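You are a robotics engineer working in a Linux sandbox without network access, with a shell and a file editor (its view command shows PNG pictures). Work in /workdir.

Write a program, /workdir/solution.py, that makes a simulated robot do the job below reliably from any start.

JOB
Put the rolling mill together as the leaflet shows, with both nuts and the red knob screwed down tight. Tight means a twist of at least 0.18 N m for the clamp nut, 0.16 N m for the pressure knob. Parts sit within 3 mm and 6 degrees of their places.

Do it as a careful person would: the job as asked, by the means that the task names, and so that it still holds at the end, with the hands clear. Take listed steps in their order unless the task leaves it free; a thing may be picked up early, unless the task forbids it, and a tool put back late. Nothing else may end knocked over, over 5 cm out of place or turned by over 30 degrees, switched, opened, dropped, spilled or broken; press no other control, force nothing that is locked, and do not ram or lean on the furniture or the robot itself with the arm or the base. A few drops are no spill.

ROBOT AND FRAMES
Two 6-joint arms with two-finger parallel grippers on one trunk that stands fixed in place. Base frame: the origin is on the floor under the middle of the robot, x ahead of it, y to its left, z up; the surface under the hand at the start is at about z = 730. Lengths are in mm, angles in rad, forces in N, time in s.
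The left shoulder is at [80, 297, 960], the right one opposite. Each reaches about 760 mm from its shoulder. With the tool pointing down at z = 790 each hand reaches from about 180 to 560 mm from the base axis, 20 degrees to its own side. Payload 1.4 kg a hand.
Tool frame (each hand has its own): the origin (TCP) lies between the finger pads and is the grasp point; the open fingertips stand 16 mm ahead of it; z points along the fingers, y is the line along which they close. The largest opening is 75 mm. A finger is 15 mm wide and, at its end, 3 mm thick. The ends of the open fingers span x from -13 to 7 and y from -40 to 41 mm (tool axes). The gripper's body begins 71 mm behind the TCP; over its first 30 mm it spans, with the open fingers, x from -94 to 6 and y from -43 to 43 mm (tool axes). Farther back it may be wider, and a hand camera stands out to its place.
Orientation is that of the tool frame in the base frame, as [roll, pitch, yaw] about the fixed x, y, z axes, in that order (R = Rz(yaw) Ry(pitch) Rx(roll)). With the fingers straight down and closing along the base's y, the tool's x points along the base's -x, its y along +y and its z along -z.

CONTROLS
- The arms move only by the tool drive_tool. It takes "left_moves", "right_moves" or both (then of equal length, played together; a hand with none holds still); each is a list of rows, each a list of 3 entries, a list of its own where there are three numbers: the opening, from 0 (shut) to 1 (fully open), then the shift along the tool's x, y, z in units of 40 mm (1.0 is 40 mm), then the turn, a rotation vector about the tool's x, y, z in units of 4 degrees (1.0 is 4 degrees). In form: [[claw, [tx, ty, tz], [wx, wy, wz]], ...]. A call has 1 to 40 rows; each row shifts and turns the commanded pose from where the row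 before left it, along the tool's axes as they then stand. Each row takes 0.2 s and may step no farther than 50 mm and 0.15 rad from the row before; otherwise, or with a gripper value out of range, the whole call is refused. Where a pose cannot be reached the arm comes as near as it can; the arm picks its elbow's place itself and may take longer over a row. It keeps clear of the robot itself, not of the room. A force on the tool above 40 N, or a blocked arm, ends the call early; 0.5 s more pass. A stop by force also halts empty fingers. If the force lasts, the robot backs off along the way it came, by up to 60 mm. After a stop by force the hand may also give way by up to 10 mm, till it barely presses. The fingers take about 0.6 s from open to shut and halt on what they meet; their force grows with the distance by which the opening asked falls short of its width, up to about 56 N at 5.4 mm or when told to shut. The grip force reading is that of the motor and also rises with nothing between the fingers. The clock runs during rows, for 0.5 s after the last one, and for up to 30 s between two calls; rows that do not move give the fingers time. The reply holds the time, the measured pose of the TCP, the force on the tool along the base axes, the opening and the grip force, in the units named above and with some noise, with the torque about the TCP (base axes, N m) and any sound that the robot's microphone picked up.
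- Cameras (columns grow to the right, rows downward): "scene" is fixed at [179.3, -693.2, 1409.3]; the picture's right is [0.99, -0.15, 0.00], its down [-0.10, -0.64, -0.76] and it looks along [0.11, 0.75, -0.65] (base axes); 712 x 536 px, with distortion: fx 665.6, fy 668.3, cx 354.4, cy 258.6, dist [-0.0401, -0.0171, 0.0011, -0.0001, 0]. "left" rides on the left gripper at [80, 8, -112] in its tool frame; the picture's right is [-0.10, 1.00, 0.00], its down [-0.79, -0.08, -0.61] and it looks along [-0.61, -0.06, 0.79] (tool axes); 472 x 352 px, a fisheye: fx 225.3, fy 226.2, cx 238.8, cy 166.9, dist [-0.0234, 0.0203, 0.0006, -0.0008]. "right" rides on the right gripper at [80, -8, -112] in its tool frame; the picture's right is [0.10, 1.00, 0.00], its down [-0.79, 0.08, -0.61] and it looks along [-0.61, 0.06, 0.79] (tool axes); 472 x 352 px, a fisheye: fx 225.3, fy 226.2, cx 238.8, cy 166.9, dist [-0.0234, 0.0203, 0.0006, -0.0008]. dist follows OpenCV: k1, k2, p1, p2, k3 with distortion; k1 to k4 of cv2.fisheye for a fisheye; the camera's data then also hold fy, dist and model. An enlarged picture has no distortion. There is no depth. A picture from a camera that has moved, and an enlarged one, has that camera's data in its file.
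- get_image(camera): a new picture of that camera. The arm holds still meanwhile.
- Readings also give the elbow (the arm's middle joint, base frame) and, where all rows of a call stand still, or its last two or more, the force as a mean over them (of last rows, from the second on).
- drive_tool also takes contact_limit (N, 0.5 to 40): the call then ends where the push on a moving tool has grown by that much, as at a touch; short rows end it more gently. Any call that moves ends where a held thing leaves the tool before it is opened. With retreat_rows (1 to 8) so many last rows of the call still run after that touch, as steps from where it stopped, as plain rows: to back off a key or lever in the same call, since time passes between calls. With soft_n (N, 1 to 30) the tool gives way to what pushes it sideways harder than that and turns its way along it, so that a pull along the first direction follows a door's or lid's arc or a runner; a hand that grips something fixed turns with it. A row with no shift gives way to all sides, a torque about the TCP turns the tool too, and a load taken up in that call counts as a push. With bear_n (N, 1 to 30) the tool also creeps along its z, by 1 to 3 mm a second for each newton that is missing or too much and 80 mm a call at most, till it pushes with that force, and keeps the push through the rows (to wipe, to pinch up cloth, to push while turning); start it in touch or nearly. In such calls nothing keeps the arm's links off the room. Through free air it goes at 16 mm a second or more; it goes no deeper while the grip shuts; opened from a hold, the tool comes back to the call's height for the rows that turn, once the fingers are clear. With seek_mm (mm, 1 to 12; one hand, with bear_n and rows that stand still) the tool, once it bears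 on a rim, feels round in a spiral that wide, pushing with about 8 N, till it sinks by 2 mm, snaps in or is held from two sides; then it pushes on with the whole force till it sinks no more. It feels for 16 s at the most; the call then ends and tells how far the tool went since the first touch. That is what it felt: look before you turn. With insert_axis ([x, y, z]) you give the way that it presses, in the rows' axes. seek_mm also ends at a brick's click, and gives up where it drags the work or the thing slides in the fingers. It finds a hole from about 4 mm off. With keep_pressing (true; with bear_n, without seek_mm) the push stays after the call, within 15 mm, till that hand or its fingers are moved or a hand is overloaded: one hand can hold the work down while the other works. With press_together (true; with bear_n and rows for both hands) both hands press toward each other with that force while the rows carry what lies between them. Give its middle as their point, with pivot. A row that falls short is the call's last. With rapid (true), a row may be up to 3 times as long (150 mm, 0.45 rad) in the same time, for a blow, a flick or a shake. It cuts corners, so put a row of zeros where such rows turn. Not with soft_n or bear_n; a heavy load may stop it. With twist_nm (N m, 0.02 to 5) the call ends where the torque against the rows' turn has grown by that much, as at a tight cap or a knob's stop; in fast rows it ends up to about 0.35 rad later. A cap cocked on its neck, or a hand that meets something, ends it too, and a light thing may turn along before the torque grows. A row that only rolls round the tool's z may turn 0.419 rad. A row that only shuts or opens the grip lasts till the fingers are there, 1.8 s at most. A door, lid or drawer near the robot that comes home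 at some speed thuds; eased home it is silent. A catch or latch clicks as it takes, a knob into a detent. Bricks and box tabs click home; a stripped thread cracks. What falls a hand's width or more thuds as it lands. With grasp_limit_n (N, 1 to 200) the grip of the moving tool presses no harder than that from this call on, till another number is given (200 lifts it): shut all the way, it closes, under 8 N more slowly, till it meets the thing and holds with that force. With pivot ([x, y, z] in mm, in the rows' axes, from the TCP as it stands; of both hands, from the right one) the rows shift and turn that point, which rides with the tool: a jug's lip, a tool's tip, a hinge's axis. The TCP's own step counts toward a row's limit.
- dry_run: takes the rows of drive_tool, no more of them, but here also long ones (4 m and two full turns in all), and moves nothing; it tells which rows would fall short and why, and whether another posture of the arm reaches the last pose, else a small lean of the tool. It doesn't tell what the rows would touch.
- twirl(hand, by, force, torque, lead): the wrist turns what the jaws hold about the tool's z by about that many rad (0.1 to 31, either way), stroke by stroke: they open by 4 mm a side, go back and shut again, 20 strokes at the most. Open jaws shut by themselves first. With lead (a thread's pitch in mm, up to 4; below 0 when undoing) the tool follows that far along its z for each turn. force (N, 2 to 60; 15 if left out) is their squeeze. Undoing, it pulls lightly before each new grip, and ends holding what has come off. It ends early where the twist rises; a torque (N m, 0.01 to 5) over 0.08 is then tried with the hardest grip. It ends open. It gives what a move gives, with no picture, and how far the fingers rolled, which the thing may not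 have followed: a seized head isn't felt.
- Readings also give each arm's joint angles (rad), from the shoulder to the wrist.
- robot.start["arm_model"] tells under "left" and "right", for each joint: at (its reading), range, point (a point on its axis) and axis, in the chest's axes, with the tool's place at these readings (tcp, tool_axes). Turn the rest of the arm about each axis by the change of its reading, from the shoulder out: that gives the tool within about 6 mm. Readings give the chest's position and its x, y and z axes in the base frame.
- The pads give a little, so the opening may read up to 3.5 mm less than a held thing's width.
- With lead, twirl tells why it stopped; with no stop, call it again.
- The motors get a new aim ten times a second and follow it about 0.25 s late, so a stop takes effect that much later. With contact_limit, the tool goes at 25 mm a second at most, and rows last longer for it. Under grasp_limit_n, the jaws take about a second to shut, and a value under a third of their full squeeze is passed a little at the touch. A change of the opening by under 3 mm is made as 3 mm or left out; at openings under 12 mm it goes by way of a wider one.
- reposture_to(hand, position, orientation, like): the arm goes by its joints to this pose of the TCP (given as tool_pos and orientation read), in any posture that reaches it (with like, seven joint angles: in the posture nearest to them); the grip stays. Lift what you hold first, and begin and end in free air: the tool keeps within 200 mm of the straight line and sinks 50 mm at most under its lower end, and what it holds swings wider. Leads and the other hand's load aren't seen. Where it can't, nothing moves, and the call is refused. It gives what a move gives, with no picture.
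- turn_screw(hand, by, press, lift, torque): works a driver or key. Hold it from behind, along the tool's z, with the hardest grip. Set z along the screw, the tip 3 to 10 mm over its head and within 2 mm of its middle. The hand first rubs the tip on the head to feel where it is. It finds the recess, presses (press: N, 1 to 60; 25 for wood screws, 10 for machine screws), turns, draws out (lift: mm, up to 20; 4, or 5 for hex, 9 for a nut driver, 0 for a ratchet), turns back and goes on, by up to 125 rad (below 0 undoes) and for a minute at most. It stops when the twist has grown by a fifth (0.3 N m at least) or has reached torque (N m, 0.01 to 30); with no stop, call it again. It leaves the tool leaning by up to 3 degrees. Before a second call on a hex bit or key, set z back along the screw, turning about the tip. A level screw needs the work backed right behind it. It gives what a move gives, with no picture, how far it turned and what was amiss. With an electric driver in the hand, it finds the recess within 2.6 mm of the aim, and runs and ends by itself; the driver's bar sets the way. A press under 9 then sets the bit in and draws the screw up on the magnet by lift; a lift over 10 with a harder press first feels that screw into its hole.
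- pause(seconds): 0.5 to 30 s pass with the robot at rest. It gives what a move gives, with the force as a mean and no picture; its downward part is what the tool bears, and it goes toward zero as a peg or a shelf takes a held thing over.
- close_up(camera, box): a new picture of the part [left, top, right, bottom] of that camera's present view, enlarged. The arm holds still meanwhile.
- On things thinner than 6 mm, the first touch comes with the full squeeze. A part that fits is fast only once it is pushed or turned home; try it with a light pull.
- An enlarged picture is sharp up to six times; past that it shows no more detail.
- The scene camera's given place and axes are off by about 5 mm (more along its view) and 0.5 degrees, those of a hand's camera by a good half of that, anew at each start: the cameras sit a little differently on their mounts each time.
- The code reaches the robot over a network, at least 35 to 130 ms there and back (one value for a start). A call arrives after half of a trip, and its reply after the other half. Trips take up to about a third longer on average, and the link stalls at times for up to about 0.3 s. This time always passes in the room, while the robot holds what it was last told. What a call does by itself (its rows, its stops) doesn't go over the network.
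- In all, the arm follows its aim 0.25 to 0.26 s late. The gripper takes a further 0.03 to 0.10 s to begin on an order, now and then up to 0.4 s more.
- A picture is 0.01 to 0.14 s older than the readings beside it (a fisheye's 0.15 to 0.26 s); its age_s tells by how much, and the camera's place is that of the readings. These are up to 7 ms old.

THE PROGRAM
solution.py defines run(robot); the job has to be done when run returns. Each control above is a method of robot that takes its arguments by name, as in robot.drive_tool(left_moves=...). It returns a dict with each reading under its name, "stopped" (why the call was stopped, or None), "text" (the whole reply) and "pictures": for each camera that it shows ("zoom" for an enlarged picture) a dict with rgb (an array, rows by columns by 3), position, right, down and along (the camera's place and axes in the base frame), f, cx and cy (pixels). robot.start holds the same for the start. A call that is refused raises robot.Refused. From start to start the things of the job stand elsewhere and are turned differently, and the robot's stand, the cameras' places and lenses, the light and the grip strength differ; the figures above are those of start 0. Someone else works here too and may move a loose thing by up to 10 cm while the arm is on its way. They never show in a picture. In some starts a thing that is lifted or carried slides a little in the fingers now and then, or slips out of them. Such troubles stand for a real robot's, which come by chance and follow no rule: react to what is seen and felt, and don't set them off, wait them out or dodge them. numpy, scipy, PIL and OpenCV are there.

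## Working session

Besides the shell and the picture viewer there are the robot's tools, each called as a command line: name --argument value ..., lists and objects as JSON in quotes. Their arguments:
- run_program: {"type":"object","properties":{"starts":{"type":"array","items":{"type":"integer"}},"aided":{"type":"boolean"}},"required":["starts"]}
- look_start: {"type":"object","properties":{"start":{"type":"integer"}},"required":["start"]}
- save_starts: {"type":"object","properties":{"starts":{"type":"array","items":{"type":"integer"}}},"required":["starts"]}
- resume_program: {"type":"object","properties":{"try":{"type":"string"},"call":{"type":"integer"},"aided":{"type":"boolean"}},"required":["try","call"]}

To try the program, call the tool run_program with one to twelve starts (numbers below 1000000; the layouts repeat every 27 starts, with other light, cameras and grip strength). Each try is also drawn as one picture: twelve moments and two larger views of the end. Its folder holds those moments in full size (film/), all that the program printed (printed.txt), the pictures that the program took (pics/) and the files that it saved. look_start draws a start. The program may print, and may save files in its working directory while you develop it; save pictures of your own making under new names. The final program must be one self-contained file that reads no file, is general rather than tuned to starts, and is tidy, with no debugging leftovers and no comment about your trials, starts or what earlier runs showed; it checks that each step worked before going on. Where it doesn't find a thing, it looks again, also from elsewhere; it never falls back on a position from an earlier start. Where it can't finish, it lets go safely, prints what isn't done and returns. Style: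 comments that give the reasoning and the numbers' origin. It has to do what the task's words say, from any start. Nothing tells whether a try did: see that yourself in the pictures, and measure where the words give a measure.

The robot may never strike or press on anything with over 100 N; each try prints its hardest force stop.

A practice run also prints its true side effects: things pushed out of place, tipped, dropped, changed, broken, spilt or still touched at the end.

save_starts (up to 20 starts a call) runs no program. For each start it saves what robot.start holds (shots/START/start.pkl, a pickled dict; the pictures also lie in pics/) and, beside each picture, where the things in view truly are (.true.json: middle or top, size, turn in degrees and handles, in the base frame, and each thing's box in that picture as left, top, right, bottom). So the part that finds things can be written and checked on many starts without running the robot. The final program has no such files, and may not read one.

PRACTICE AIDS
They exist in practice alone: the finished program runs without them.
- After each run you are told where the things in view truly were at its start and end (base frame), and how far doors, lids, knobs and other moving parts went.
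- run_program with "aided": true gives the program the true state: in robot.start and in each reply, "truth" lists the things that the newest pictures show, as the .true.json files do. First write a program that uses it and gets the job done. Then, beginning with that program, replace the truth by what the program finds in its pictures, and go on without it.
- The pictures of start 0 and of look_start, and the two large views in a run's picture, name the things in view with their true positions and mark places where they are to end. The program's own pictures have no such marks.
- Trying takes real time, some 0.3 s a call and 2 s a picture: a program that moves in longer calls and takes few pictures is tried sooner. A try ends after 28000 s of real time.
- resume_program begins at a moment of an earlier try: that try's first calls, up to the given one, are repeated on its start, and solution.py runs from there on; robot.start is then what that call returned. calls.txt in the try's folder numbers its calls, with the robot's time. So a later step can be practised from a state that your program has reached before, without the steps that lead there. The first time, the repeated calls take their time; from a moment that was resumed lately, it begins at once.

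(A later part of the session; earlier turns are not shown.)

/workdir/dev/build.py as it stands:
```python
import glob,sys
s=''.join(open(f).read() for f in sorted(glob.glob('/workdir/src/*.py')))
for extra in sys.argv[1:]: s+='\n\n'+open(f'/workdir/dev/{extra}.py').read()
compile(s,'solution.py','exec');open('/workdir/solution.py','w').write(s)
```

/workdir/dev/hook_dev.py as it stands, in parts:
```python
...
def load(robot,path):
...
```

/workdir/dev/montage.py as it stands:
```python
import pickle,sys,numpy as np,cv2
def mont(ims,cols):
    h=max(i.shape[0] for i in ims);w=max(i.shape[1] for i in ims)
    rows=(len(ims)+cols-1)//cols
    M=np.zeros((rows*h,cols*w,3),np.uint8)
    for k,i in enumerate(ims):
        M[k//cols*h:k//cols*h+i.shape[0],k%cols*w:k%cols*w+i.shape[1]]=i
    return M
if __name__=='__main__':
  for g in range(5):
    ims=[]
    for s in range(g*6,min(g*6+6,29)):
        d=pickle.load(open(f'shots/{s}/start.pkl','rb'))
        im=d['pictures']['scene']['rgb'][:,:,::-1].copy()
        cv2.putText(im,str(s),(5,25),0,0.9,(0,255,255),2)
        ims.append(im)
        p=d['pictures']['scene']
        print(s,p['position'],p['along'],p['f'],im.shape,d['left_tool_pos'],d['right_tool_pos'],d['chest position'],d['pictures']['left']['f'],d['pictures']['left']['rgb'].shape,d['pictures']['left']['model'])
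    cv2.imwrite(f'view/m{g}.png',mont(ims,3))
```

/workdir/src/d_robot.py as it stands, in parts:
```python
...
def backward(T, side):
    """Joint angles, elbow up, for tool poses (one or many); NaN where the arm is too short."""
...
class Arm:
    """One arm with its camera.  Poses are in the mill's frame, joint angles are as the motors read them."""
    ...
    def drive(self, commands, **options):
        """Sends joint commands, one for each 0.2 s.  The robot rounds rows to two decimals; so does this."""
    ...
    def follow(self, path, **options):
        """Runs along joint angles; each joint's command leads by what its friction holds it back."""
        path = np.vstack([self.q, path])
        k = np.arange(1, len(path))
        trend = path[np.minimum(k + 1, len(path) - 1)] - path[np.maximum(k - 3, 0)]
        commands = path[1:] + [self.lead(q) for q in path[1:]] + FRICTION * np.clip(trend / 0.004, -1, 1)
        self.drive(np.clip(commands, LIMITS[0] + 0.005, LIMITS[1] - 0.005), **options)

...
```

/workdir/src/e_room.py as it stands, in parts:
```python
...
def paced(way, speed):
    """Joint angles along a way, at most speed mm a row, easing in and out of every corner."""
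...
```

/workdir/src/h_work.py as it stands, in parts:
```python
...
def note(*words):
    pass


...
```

```bash
cd /workdir && grep "SAG" runs/018_start21/log.txt | sed -n '8,16p' | cut -c1-200; grep "SAG" runs/017_start21/log.txt | grep -A1 -B1 c529; cat > dev/v.py <<'E'
import sys,cv2
sys.path.insert(0,'/workdir/dev')
from montage import mont
run=sys.argv[1];ims=[cv2.imread(f'/workdir/runs/{run}/v/{n}.jpg') for n in sys.argv[2:]]
cv2.imwrite('/workdir/view/a.png',mont(ims,min(3,len(ims))))
E
python dev/v.py 018_start21 38 62 64 66 75 76; grep -v "SAG\|inspect\|bearing" runs/018_start21/log.txt | cut -c1-120 | tail -32
```

```text
c51 SAG left steel gear [-120.0, 668.0, 1914.0, 803.0, -172.0, 613.0] [-1.0, -3.4, -1.5, 9.6, -4.4, 1.2]
c63 SAG right None [1180.0, 950.0, 1351.0, 243.0, -454.0, -546.0] [1.8, 2.6, 0.3, -5.6, -3.0, 0.4]
c65 SAG right None [1181.0, 948.0, 1344.0, 252.0, -454.0, -547.0] [-0.2, 6.6, -7.3, 1.3, 1.2, 4.1]
c69 SAG right None [1177.0, 1024.0, 1361.0, 158.0, -453.0, -546.0] [-2.5, 7.2, -1.1, -4.0, -1.2, 1.4]
c80 SAG right steel gear [490.0, 678.0, 1831.0, 280.0, 670.0, 887.0] [-0.6, -8.3, -2.2, -9.3, 9.1, -1.2]
c83 SAG right steel gear [491.0, 678.0, 1834.0, 273.0, 671.0, 889.0] [2.0, -10.1, -3.0, -8.1, 6.2, -2.8]
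c86 SAG right steel gear [489.0, 681.0, 1833.0, 272.0, 678.0, 893.0] [1.0, -8.3, -4.7, -9.6, 10.6, -1.7]
c89 SAG right steel gear [487.0, 682.0, 1832.0, 272.0, 679.0, 892.0] [-0.1, -10.1, -2.3, -10.4, 10.4, 0.3]
c117 SAG right steel gear [652.0, 626.0, 1887.0, 704.0, -7.0, -1218.0] [-1.9, -5.6, -7.4, 1.7, 5.4, 2.6]
c526 SAG left pressure yoke [-537.0, 511.0, 1496.0, 1024.0, -240.0, -1024.0] [0.2, -27.5, -14.8, 1.6, 2.4, 1.2]
c529 SAG left pressure yoke [-539.0, 509.0, 1498.0, 1022.0, -239.0, -1022.0] [-1.8, -26.1, -15.9, -1.7, -1.9, 0.3]
c532 SAG left pressure yoke [-538.0, 509.0, 1499.0, 1021.0, -239.0, -1023.0] [1.0, -28.0, -18.3, -5.6, -2.8, -1.1]
c519 feel #246 0.84 473.59 [-0.1  0.1  0.2 -4.5  0.  -0. ]
c520 lined up [ 0.8  0.9  0.2 -0.   0.   0.1] [-1.2 -0.6 -2.7 -0.7  1.2 -1.5]
c521 advance 17.00 [-0.4 -8.1 -3.4 -1.2 -0.1 -0.5]
c522 advance 17.00 [-0.  -8.1 -4.  -1.8 -0.1 -0.7]
c523 advance 17.00 [ 1.1 -7.7 -3.5 -2.7 -0.6 -1. ]
c524 feel #248 0.68 473.24 [-0.1  0.3 -0.1 -4.5 -0.6 -0.2]
c525 jam [ -0.3 -21.9  -3.4  -3.5  -0.5  -1.4]
c528 feel #250 0.83 474.47 [ 0.  -0.3 -0.4 -4.5  0.7  0. ]
c529 lined up [-0.5  2.9 -1.8  0.9  0.1  0.2] [  0.9   0.5 -10.2   3.8   0.8  -0.6]
c531 feel #252 0.84 473.57 [ 0.2  0.2  0.6 -4.4  0.   0. ]
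c532 lined up [ 0.2 -0.6 -1.5  0.1  0.1  0. ] [ 0.5 -1.4 -8.3  3.3  0.9 -1.1]
c534 feel #254 0.86 473.56 [-0.  -0.  -0.1 -4.4  0.  -0. ]
c535 lined up [ 0.2 -1.1 -1.   0.   0.1  0.1] [ 0.7 -3.3 -5.9  2.5  1.  -1.9]
c536 advance 17.00 [ 0.4 -7.  -2.4 -0.9  0.2 -0.4]
c537 advance 17.00 [ 0.7 -6.9 -2.2 -1.8 -0.2 -0.6]
c538 advance 17.00 [ 1.2 -6.7 -1.4 -2.5 -0.5 -0.9]
c539 feel #256 0.70 472.86 [-0.6 -0.   0.5 -4.6 -0.3 -0.2]
c540 jam [  1.4 -21.8  -2.7  -3.   -0.4  -1. ]
c543 feel #258 0.85 472.52 [ 0.3  0.2 -0.8 -4.5  0.4  0.2]
c544 lined up [1.7 2.3 0.7 0.5 0.  0.3] [-0.2 -3.8 -4.9  1.6  1.2 -2. ]
c546 feel #260 0.85 472.54 [-0.  -0.1 -0.2 -4.5 -0.  -0.1]
c547 lined up [ 1.4  0.9 -1.1  0.1  0.1  0.3] [-0.7 -5.6 -2.8  0.7  1.  -2.2]
c549 feel #262 0.86 472.55 [ 0.2 -0.4  0.3 -4.6  0.1  0. ]
c550 lined up [ 1.8 -0.4  0.4  0.   0.   0. ] [-1.7 -8.8  5.2 -3.5  1.9 -1. ]
c552 feel #264 0.83 473.59 [-0.2  0.1  0.3 -4.5  0.1 -0.1]
c553 lined up [-1.8  2.4 -2.8  0.3  0.2 -0. ] [-1.6 -6.3 -7.3  2.7  1.5  0.4]
c554 advance 17.00 [-0.4 -9.4 -0.  -1.3  0.1 -0.5]
c555 advance 17.00 [ 1.6  0.2 -0.8 -0.1 -0.2 -0.2]
c556 advance 26.60 [ 1.8 -2.7 -0.6 -0.  -0.3 -0.3]
c557 advance 26.60 [ 0.9  2.2 -1.1 -0.  -0.4 -0.3]
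c558 feel #266 0.17 493.70 [ 0.2 -0.2 -1.9 -2.  -6.9  0.4]
c558 SETBACK the steel gear cannot be made out in the hand
```

View /workdir/view/a.png

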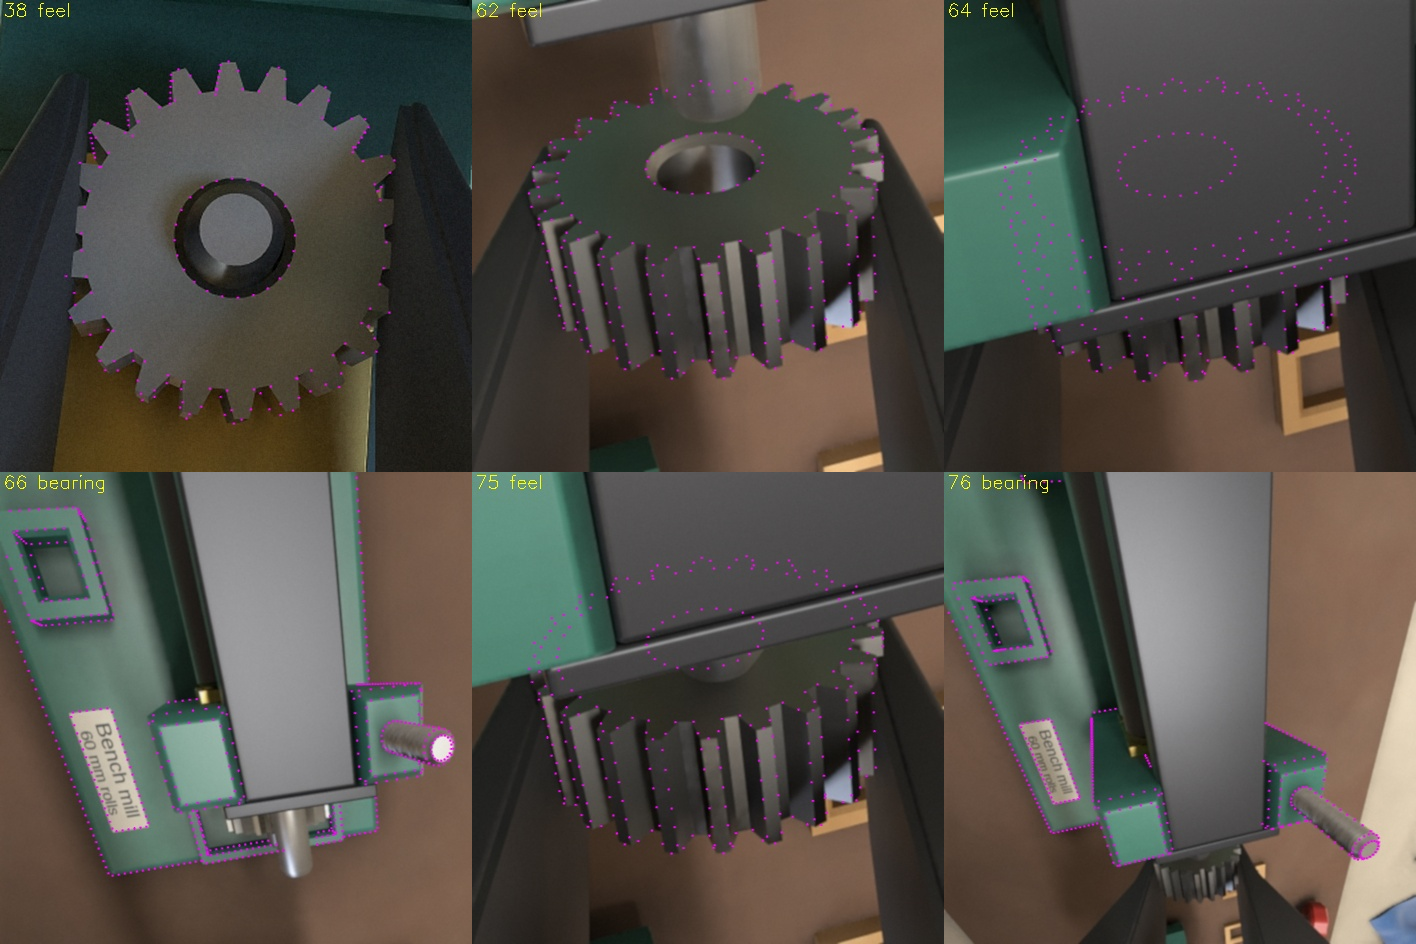

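```bash
cd /workdir && awk '/lined up/{l=$0;n=0} /advance 17/{if(n==0){sub(/\] \[.*/,"]",l);printf "%s  ==> %s %s %s %s %s %s\n",l,$4,$5,$6,$7,$8,$9};n++} /SETBACK/{print "   IN/"$0}' runs/018_start21/log.txt | cut -c1-150
```

```text
c91 lined up [-0.4  0.3 -1.3  0.1  0.2  0.2]  ==> [-0.7 0.2 0.6 0.2 0.2 0.
c150 lined up [-1.6 -1.1 -0.7  0.   0.  -0.2]  ==> [ 0.7 -0.3 0.2 -0. -0.3
   IN/c153 SETBACK the steel gear cannot be made out in the hand
c171 lined up [ 1.5 -1.2  4.2 -0.4 -0.3  0.1]  ==> [ 0.1 -8. -2.8 -1.4 -0.4
c180 lined up [ 0.2  3.5 -0.4  0.8  0.2  0.4]  ==> [ -1.3 -10.5 -5. -1.8 0.2
c198 lined up [-0.9  2.5 -2.7  0.4  0.3  0.2]  ==> [-0.1 -9.5 -2.2 -1.4 0.3 -0.4]
c213 lined up [ 0.5  0.3  0.7  0.  -0.1  0. ]  ==> [-1. -8. -2.9 -1. 0.2 -0.6]
c231 lined up [ 0.9 -2.3  1.  -0.2 -0.1  0.1]  ==> [ 0.4 0.6 -0.9 0.2 -0.
   IN/c234 SETBACK the steel gear cannot be made out in the hand
c252 lined up [ 0.5 -0.1  1.3 -0.1 -0.1 -0.1]  ==> [-1.6 -7.2 -3.2 -1. -0.1 -0.6]
c264 lined up [ 0.7  0.4  0.7  0.  -0.1  0.1]  ==> [-1.3 -7.7 -4.9 -1.2 0.3 -0.7]
c276 lined up [0.3 0.5 0.  0.1 0.1 0.1]  ==> [-0.6 -8.5 -5.1 -1.3 -0.1 -0.6]
c285 lined up [ 0.7  1.9  0.   0.3 -0.1  0.2]  ==> [-1.2 -9.3 -4.7 -1.3 0.2 -0.8]
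c294 lined up [0.3 2.3 0.3 0.  0.  0.2]  ==> [-0.7 -9.9 -5.9 -1.7 0.3 -0.8]
c309 lined up [-0.1 -0.5  0.2  0.  -0.1 -0.1]  ==> [-1. -6.9 -5.1 -0.7 0.3 -0.6]
   IN/c315 SETBACK the steel gear does not go in
c324 lined up [ 0.6 -0.2 -0.4 -0.1  0.2 -0.1]  ==> [ 0.3 -8.1 -4.5 -1. -0.3
c339 lined up [ 0.8 -1.6 -0.5 -0.1 -0.  -0.1]  ==> [-0.1 -5.9 -2.5 -1.1 -0.4 -0.5]
   IN/c344 SETBACK the steel gear cannot be made out in the hand
c362 lined up [-1.3  1.6 -1.1  0.2  0.2 -0. ]  ==> [-0.9 -9.5 -3.2 -1.5 0.1 -0.6]
c377 lined up [ 0.5 -2.   1.2 -0.3 -0.1 -0.1]  ==> [ 0.4 -6.4 -4. -0.9 -0.
c392 lined up [ 0.2  0.2 -1.2  0.1  0.   0.1]  ==> [-0.4 -7.6 -3.5 -1. -0.2 -0.6]
c404 lined up [ 0.2 -1.7  0.3 -0.1 -0.1 -0.2]  ==> [-1.6 -6.6 -2.4 -0.9 -0.1 -0.7]
   IN/c409 SETBACK the steel gear cannot be made out in the hand
c421 lined up [-0.5  0.9 -0.4  0.2  0.2 -0.1]  ==> [-1.3 -9.3 -2.3 -1.1 -0.1 -0.7]
c436 lined up [ 0.  -0.3  1.  -0.   0.1 -0. ]  ==> [-0.6 -6.9 -4.3 -1. -0. -0.6]
c451 lined up [-0.2  0.4 -1.1  0.2  0.2 -0. ]  ==> [-1. -8. -3.1 -1.1 0. -0.7]
c460 lined up [0.1 3.7 0.6 0.7 0.2 0.2]  ==> [ -1.1 -11.4 -3.8 -1.7 0.3
c478 lined up [-0.4  0.6 -2.6  0.2  0.2  0.1]  ==> [-0.3 -8. -3.1 -1.5 -0.1 -0.7]
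   IN/c483 SETBACK the steel gear cannot be made out in the hand
c495 lined up [-0.1  0.6  0.6  0.1 -0.   0. ]  ==> [-1.6 -8.4 -1.9 -1. -0. -0.7]
   IN/c499 SETBACK the steel gear cannot be made out in the hand
c508 lined up [-0.2  0.6 -0.3  0.   0.1 -0. ]  ==> [ 0.2 -9.3 -2.3 -1.5 -0.1
c520 lined up [ 0.8  0.9  0.2 -0.   0.   0.1]  ==> [-0.4 -8.1 -3.4 -1.2 -0.1 -0.5]
c535 lined up [ 0.2 -1.1 -1.   0.   0.1  0.1]  ==> [ 0.4 -7. -2.4 -0.9 0.2
c553 lined up [-1.8  2.4 -2.8  0.3  0.2 -0. ]  ==> [-0.4 -9.4 -0. -1.3 0.1 -0.5]
   IN/c558 SETBACK the steel gear cannot be made out in the hand
```

```bash
cd /workdir && cat > dev/hook_exp.py <<'E'
import pickle,traceback,sys
np.set_printoptions(precision=1,suppress=True,linewidth=200)
def run(robot):
  try:
    a=Arm(robot,'left');L=[]
    q0=np.array([-0.5,0.35,1.75,0.75,0.0,0.3])
    a.follow(paced([a.q,q0],40));a.drive([q0]*3)
    sg=np.array([1,1,-1,1,1,1])
    def go(tag,c,n=2):
        a.drive([c]*n);L.append((tag,backward(a.aim,1)-q0,a.q-q0,np.array(a.reply['left_joint angles'])))
    for k in list(range(0,16))+list(range(16,-16,-1)): go('step',q0+sg*0.003*k)
    for amp in (0.05,-0.05,0.03,-0.03):
        go('jump',q0+sg*amp,1)
        for _ in range(3):
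            a.note(robot.pause(seconds=0.5));L.append(('wait',backward(a.aim,1)-q0,a.q-q0,0))
    for n in (3,6,12):
      for s in (1,-1):
        a.drive([q0+sg*s*0.06*(2*(i+1)/n-1) for i in range(n)]);L.append(('ramp%d'%n,backward(a.aim,1)-q0,a.q-q0,0))
        a.note(robot.pause(seconds=1));L.append(('wait',backward(a.aim,1)-q0,a.q-q0,0))
    pickle.dump(L,open('L.pkl','wb'))
  except Exception: traceback.print_exc(file=sys.stdout)
E
python dev/build.py hook_exp
```

```text
(no output)
```

run_program --starts '[21]' --aided true

```text
start 21: the program ran to its end; ended at 87 s after 78 calls; force stops 0; side effects: none; picture: runs/019_start21/film.png
truly, at the start (base frame, mm): short bearing block middle [435.0, 378.0, 748.0], turned 98.0 degrees; short bearing block middle [392.0, -77.0, 748.0], turned -2.0 degrees; tall bearing block middle [526.0, 121.0, 756.0], turned -121.0 degrees; tall bearing block middle [466.0, 293.0, 756.0], turned -9.0 degrees; plain roller middle [552.0, 465.0, 747.0], turned -11.0 degrees; dimpled roller middle [316.0, 216.0, 756.0], turned 22.0 degrees; pressure yoke middle [289.0, -163.0, 752.0], turned -90.0 degrees; bridge plate middle [366.0, -163.0, 752.0], turned -90.0 degrees; steel gear middle [230.0, -124.0, 747.0], turned 1.0 degrees; steel gear middle [577.0, -51.0, 747.0], turned -63.0 degrees; gear guard middle [444.0, -38.0, 789.0], turned -84.0 degrees; hand wheel middle [269.0, 385.0, 749.0], turned 6.0 degrees; feed rest middle [255.0, 103.0, 770.0], turned -88.0 degrees; clamp nut middle [615.0, -277.0, 737.0], turned 50.0 degrees; clamp nut middle [287.0, -295.0, 737.0], turned 68.0 degrees; pressure knob middle [496.0, -142.0, 752.0], turned 46.0 degrees
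truly, at the end (base frame, mm): short bearing block middle [435.0, 378.0, 748.0], turned 98.0 degrees; short bearing block middle [392.0, -77.0, 748.0], turned -2.0 degrees; tall bearing block middle [526.0, 121.0, 756.0], turned -121.0 degrees; tall bearing block middle [466.0, 293.0, 756.0], turned -9.0 degrees; plain roller middle [552.0, 465.0, 747.0], turned -11.0 degrees; dimpled roller middle [316.0, 216.0, 756.0], turned 22.0 degrees; pressure yoke middle [289.0, -163.0, 752.0], turned -90.0 degrees; bridge plate middle [366.0, -163.0, 752.0], turned -90.0 degrees; steel gear middle [230.0, -124.0, 747.0], turned 1.0 degrees; steel gear middle [577.0, -51.0, 747.0], turned -63.0 degrees; gear guard middle [444.0, -38.0, 789.0], turned -84.0 degrees; hand wheel middle [269.0, 385.0, 749.0], turned 6.0 degrees; feed rest middle [255.0, 103.0, 770.0], turned -88.0 degrees; clamp nut middle [615.0, -277.0, 737.0], turned 50.0 degrees; clamp nut middle [287.0, -295.0, 737.0], turned 68.0 degrees; pressure knob middle [496.0, -142.0, 752.0], turned 46.0 degrees
```

```bash
cd /workdir && python - <<'E'
import pickle,numpy as np,glob
np.set_printoptions(precision=1,suppress=True,linewidth=200,formatter={'float':lambda x:'%6.1f'%x})
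L=pickle.load(open(sorted(glob.glob('runs/*/L.pkl'))[-1],'rb'))
for t,c,q,j in L: print('%-6s'%t,'%5.0f'%(c[0]*1e3),'q',q*1e3,'lag',(c-q)*1e3)
E
```

```text
step       0 q [   2.4    0.4    5.0    4.5    3.8   -0.7] lag [  -2.3   -0.6   -4.7   -4.8   -3.8    0.4]
step       3 q [   3.3   -1.0    7.0    2.2    5.6    0.3] lag [   0.1    3.9   -9.9    0.9   -2.5    2.6]
step       6 q [   5.0   -0.3    5.2    4.3    5.1   -0.3] lag [   0.9    6.0  -10.7    1.2    0.8    6.4]
step       9 q [   5.9   -0.1    5.3    4.0    4.9   -1.2] lag [   3.2    8.9  -14.0    5.1    4.2    9.9]
step      12 q [   6.8   -0.3    4.7    4.8    5.2   -0.2] lag [   4.7   11.8  -16.0    6.8    6.8   12.7]
step      15 q [   7.2   -0.1    4.4    8.1   10.2    6.4] lag [   7.6   14.7  -18.8    7.0    4.8    8.7]
step      19 q [  10.9    0.3    5.1    7.0   10.3    6.7] lag [   7.8   17.9  -23.5   11.2    7.3   11.0]
step      21 q [  11.1    0.5    1.2    8.5   14.4   11.0] lag [   9.8   21.1  -23.4   13.4    6.5   10.2]
step      24 q [  15.9    2.3    0.1    8.7   17.9   13.2] lag [   8.2   21.7  -24.5   15.8    6.4   10.6]
step      27 q [  18.5    8.2  -10.8   19.7   20.9   16.0] lag [   8.1   18.5  -16.2    7.2    6.3   11.7]
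step      30 q [  21.5    6.0   -7.4   17.6   24.9   17.8] lag [   8.4   23.7  -22.6   12.9    5.4   12.5]
step      33 q [  29.1   13.5  -14.2   23.6   23.0   19.7] lag [   4.2   18.3  -17.6    9.1    9.8   12.9]
step      36 q [  28.8   13.8  -14.4   24.0   28.6   24.8] lag [   7.1   22.7  -23.3   13.5    7.6   11.0]
step      39 q [  30.3   25.2  -23.7   29.2   32.5   29.7] lag [   9.2   14.2  -15.3    9.2    6.2    9.1]
step      42 q [  32.6   25.2  -22.5   28.2   36.4   32.2] lag [   9.1   17.6  -20.2   14.1    5.7   10.1]
step      45 q [  34.8   29.6  -25.8   35.5   40.0   37.5] lag [  10.4   15.3  -18.7    9.0    4.7    7.1]
step      47 q [  39.3   27.6  -23.4   33.9   42.7   37.9] lag [   8.1   20.0  -23.8   13.5    5.6   11.0]
step      45 q [  40.5   27.2  -22.7   32.9   40.8   37.7] lag [   4.7   17.7  -21.8   11.6    3.9    7.0]
step      42 q [  39.3   30.2  -31.7   37.1   41.7   38.6] lag [   2.4   12.7  -11.1    5.2    0.4    3.7]
step      39 q [  37.3   28.6  -30.3   36.9   40.6   37.7] lag [   2.1   10.9   -8.9    1.5   -1.8    1.1]
step      36 q [  35.3   28.2  -28.9   35.9   40.8   38.6] lag [   0.2    7.2   -6.9    0.7   -4.6   -2.5]
step      33 q [  35.8   27.5  -27.8   34.8   38.8   38.2] lag [  -2.5    4.6   -4.3   -2.1   -5.9   -5.5]
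step      30 q [  34.6   27.4  -28.1   35.2   38.6   37.4] lag [  -4.8    2.5   -2.2   -4.7   -8.3   -7.1]
step      28 q [  34.5   27.5  -28.4   34.8   36.7   37.4] lag [  -6.9   -0.9    1.8   -8.1   -9.8  -10.6]
step      24 q [  34.7   28.0  -29.5   36.1   31.9   32.5] lag [ -10.7   -3.6    4.7  -11.6   -7.6   -8.6]
step      21 q [  29.0   26.6  -27.4   34.7   29.4   30.3] lag [  -8.1   -4.6    4.8  -12.8   -8.5   -9.0]
step      18 q [  27.0   27.3  -28.1   28.3   25.8   27.9] lag [  -8.7  -10.0   11.4  -11.1   -8.1   -9.8]
step      15 q [  24.0   28.3  -29.0   28.5   22.8   25.1] lag [  -9.2  -13.2   14.1  -13.4   -7.7   -9.9]
step      13 q [  21.4   27.7  -24.8   23.7   18.8   20.8] lag [  -8.8  -16.1   13.6  -12.4   -7.1   -9.1]
step       9 q [  17.0   25.7  -20.1   17.0   15.3   18.0] lag [  -8.0  -16.3   10.8   -7.8   -6.2   -9.3]
step       6 q [  13.1   25.9  -18.9   16.4   14.9   17.9] lag [  -7.4  -19.6   12.6  -10.8   -8.9  -11.7]
step       3 q [   9.3   27.6  -21.1   18.6    9.4   15.1] lag [  -5.9  -24.0   17.5  -15.4   -6.2  -12.2]
step       0 q [   6.0   25.4  -12.4    9.9    8.6   13.3] lag [  -6.0  -24.9   11.9  -10.1   -8.6  -13.5]
step      -4 q [   3.6   22.6   -8.0    5.1    4.4    9.6] lag [  -7.4  -25.7   11.6   -8.5   -6.9  -11.8]
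step      -6 q [   0.8   17.4   -4.2    3.6    1.3    6.4] lag [  -6.8  -24.0   11.5  -10.7   -7.2  -12.6]
step      -9 q [  -1.9   14.6    0.5    0.3   -0.9    4.1] lag [  -7.2  -23.7    9.2   -9.8   -8.3  -12.9]
step     -12 q [  -4.9   10.8    0.7    1.4   -3.4    0.1] lag [  -6.9  -23.3   12.4  -14.3   -8.5  -12.6]
step     -15 q [  -7.9   10.2    2.2   -1.7   -4.5   -2.9] lag [  -6.9  -25.3   13.3  -13.7  -10.7  -12.2]
step     -18 q [  -9.7    7.6    6.1   -4.2   -9.0   -5.0] lag [  -8.7  -25.8   12.3  -14.3   -8.6  -12.3]
step     -21 q [ -11.1    7.1    5.9   -5.9  -11.6   -9.6] lag [  -9.4  -28.3   15.5  -15.3   -9.6  -11.9]
step     -24 q [ -15.2    0.5   12.6  -13.5  -13.6  -13.9] lag [  -8.9  -24.7   11.7  -10.8  -10.0   -9.7]
step     -27 q [ -20.7   -2.0   15.1  -19.5  -16.2  -14.9] lag [  -6.6  -25.0   11.5   -7.2  -10.7  -12.0]
step     -29 q [ -23.9   -9.9   21.1  -21.6  -16.6  -16.9] lag [  -5.5  -20.6    9.4   -8.8  -13.8  -13.4]
step     -33 q [ -28.6  -10.5   21.9  -23.6  -19.9  -19.1] lag [  -4.3  -22.6   10.7   -8.9  -13.1  -14.0]
step     -36 q [ -32.3  -12.9   25.6  -27.3  -22.0  -21.6] lag [  -3.9  -23.5   10.3   -8.6  -14.2  -14.0]
step     -39 q [ -34.2  -16.2   26.6  -27.8  -26.5  -25.6] lag [  -4.4  -23.1   12.1  -10.4  -12.5  -13.8]
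step     -42 q [ -36.7  -17.5   28.4  -31.7  -28.7  -29.1] lag [  -5.1  -24.3   14.0  -11.2  -13.5  -12.7]
step     -45 q [ -39.4  -21.7   34.8  -38.9  -29.3  -32.7] lag [  -5.9  -22.8    9.8   -6.2  -15.3  -12.0]
jump      50 q [  45.9   34.7  -29.2   17.2   30.3   26.5] lag [   3.8   15.7  -20.9   32.3   19.6   23.7]
wait      50 q [  48.3   38.6  -34.3   35.0   40.2   38.0] lag [   1.4   11.9  -15.9   14.5    9.8   12.2]
wait      50 q [  48.3   38.6  -34.3   35.0   40.2   38.0] lag [   1.4   11.9  -15.9   14.5    9.8   12.2]
wait      50 q [  48.3   38.6  -34.3   35.0   40.2   38.0] lag [   1.4   11.9  -15.9   14.5    9.8   12.2]
jump     -50 q [ -38.4  -14.4   29.9  -12.7  -15.7  -31.8] lag [ -11.8  -35.3   20.3  -37.6  -34.1  -17.8]
wait     -50 q [ -38.3  -14.9   30.7  -13.3  -21.4  -44.3] lag [ -11.9  -34.8   19.5  -37.0  -28.4   -5.3]
wait     -50 q [ -38.3  -14.9   30.7  -13.3  -21.4  -44.3] lag [ -11.9  -34.8   19.5  -37.0  -28.4   -5.3]
wait     -50 q [ -38.3  -14.9   30.7  -13.3  -21.4  -44.3] lag [ -11.9  -34.8   19.5  -37.0  -28.4   -5.3]
jump      30 q [  22.1   15.7   -8.8    0.7   13.4   11.8] lag [   7.8   14.0  -20.1   28.5   16.9   18.4]
wait      30 q [  23.7   17.6   -8.0    8.3   17.4   19.8] lag [   6.2   12.1  -20.8   21.0   12.9   10.5]
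wait      30 q [  23.7   17.6   -8.0    8.3   17.4   19.8] lag [   6.2   12.1  -20.8   21.0   12.9   10.5]
wait      30 q [  23.7   17.6   -8.0    8.3   17.4   19.8] lag [   6.2   12.1  -20.8   21.0   12.9   10.5]
jump     -29 q [ -25.4   -0.8   19.5  -13.7  -18.2   -9.3] lag [  -4.0  -29.8   11.0  -16.1  -12.3  -21.0]
wait     -29 q [ -26.1   -3.9   18.6  -20.1  -24.2  -16.1] lag [  -3.3  -26.7   11.9   -9.6   -6.3  -14.2]
wait     -29 q [ -26.1   -3.9   18.6  -20.1  -24.2  -16.1] lag [  -3.3  -26.7   11.9   -9.6   -6.3  -14.2]
wait     -29 q [ -26.1   -3.9   18.6  -20.1  -24.2  -16.1] lag [  -3.3  -26.7   11.9   -9.6   -6.3  -14.2]
ramp3     60 q [  51.9   36.3  -33.6   32.0   39.8   41.9] lag [   8.5   23.3  -25.5   27.3   20.1   18.1]
wait      60 q [  54.0   38.1  -35.0   47.2   45.5   49.8] lag [   6.3   21.6  -24.1   12.2   14.4   10.2]
ramp3    -60 q [ -42.7  -34.4   51.4  -25.2  -15.6  -45.8] lag [ -17.2  -26.3    9.5  -35.1  -44.2  -14.4]
wait     -60 q [ -44.5  -38.1   56.6  -29.9  -16.6  -58.8] lag [ -15.5  -22.6    4.3  -30.5  -43.2   -1.4]
ramp6     60 q [  55.6   42.0  -43.3   44.6   45.8   40.9] lag [   4.3   18.0  -16.7   15.3   14.2   19.6]
wait      60 q [  56.3   44.7  -48.1   53.6   50.8   49.4] lag [   3.5   15.3  -11.9    6.4    9.2   11.1]
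ramp6    -60 q [ -40.5  -30.0   50.5  -48.4  -23.1  -54.1] lag [ -19.2  -30.6   10.1  -11.7  -36.8   -6.3]
wait     -60 q [ -41.6  -32.3   53.9  -52.0  -23.2  -59.9] lag [ -18.2  -28.3    6.8   -8.1  -36.6   -0.4]
ramp12    59 q [  53.5   39.8  -40.1   47.7   48.6   45.2] lag [   6.0   19.9  -19.3   12.1   11.5   15.7]
wait      59 q [  53.8   41.5  -44.0   52.5   50.3   47.0] lag [   5.6   18.2  -15.4    7.3    9.9   13.8]
ramp12   -60 q [ -49.5  -39.4   48.8  -48.5  -44.5  -49.5] lag [ -10.7  -21.0   11.3  -11.5  -15.2  -10.3]
wait     -60 q [ -51.2  -42.1   55.4  -52.2  -51.9  -49.6] lag [  -9.1  -18.3    4.7   -7.8   -7.8  -10.3]
```

```bash
cd /workdir
python -c "
import json,glob
d=json.load(open(glob.glob('shots/21/pics/*scene.true.json')[0]));print(json.dumps(d)[:900])
import pickle
print([ (t.get('name')) for t in (d if isinstance(d,list) else d['things'])])"; cat dev/rect.py | head -20; ls runs/018_start21 | head -20; tail -3 runs/018_start21/calls.txt
```

```text
{"time_s": 0.0, "things": [{"name": "short bearing block", "centre": [435.0, 378.0, 748.0], "size": [24.0, 36.0, 19.0], "yaw": 98.0, "tilt": 0, "foot_top_z": [739.0, 758.0], "box": [311, 182, 328, 198]}, {"name": "short bearing block", "centre": [392.0, -77.0, 748.0], "size": [24.0, 36.0, 19.0], "yaw": -2.0, "tilt": 0, "foot_top_z": [739.0, 758.0], "box": [385, 298, 406, 320]}, {"name": "tall bearing block", "centre": [526.0, 121.0, 756.0], "size": [24.0, 36.0, 34.0], "yaw": -121.0, "tilt": 0, "foot_top_z": [739.0, 773.0], "box": [397, 223, 416, 244]}, {"name": "tall bearing block", "centre": [466.0, 293.0, 756.0], "size": [24.0, 36.0, 34.0], "yaw": -9.0, "tilt": 0, "foot_top_z": [739.0, 773.0], "box": [339, 192, 346, 206]}, {"name": "plain roller", "centre": [552.0, 465.0, 747.0], "size": [160.0, 34.0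, 34.0], "yaw": -11.0, "tilt": 0, "foot_top_z": [730.0, 764.0], "box": [327, 155, 365, 
['short bearing block', 'short bearing block', 'tall bearing block', 'tall bearing block', 'plain roller', 'dimpled roller', 'pressure yoke', 'bridge plate', 'steel gear', 'steel gear', 'gear guard', 'hand wheel', 'feed rest', 'clamp nut', 'clamp nut', 'pressure knob']
from lib import *
def truth(s):
    t={}
    for cam in('scene','left','right'):
        j=json.load(open(f'/workdir/shots/{s}/pics/000_{cam}.true.json'))
        for x in (j if isinstance(j,list) else j['things']): t[(x['name'],tuple(x['centre']))]=x
    return list(t.values())
if __name__=='__main__':
  ims=[]
  for s in map(int,sys.argv[1:]):
    st=pickle.load(open(f'/workdir/shots/{s}/start.pkl','rb'));p=st['pictures']['scene']
    F=np.array([x for x in truth(s) if x['name']=='bridge plate'][0]['centre'])+[35,247,-22]
    xs,ys=np.arange(600,-350,-2.),np.arange(800,-800,-2.)
    G=np.stack(np.meshgrid(xs,ys,indexing='ij'),-1);P=np.c_[G.reshape(-1,2),np.zeros(G.size//2)]+F
    uv=B.fish(p,P).reshape(G.shape).astype(np.float32);im=cv2.remap(p['rgb'][:,:,::-1],uv[...,0],uv[...,1],1)
    for x in range(-300,600,100): cv2.line(im,(0,(600-x)//2),(12,(600-x)//2),(0,255,255));cv2.putText(im,str(x),(14,(600-x)//2+4),0,.35,(0,255,255))
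    for y in range(-700,800,100): cv2.line(im,((800-y)//2,0),((800-y)//2,12),(0,255,255));cv2.putText(im,str(y),((800-y)//2-12,22),0,.35,(0,255,255))
    cv2.putText(im,f'{s} {np.round(p["position"]-F)}',(300,465),0,.5,(0,255,255));ims.append(im)
  out(ims,2)
calls.txt
film
film.png
lens.pkl
log.txt
pics
printed.txt
solution.py
state7.pkl
state8.pkl
v
1139 2452.6 s close_up
1140 2454.7 s drive_tool
1141 2456.9 s drive_tool
```

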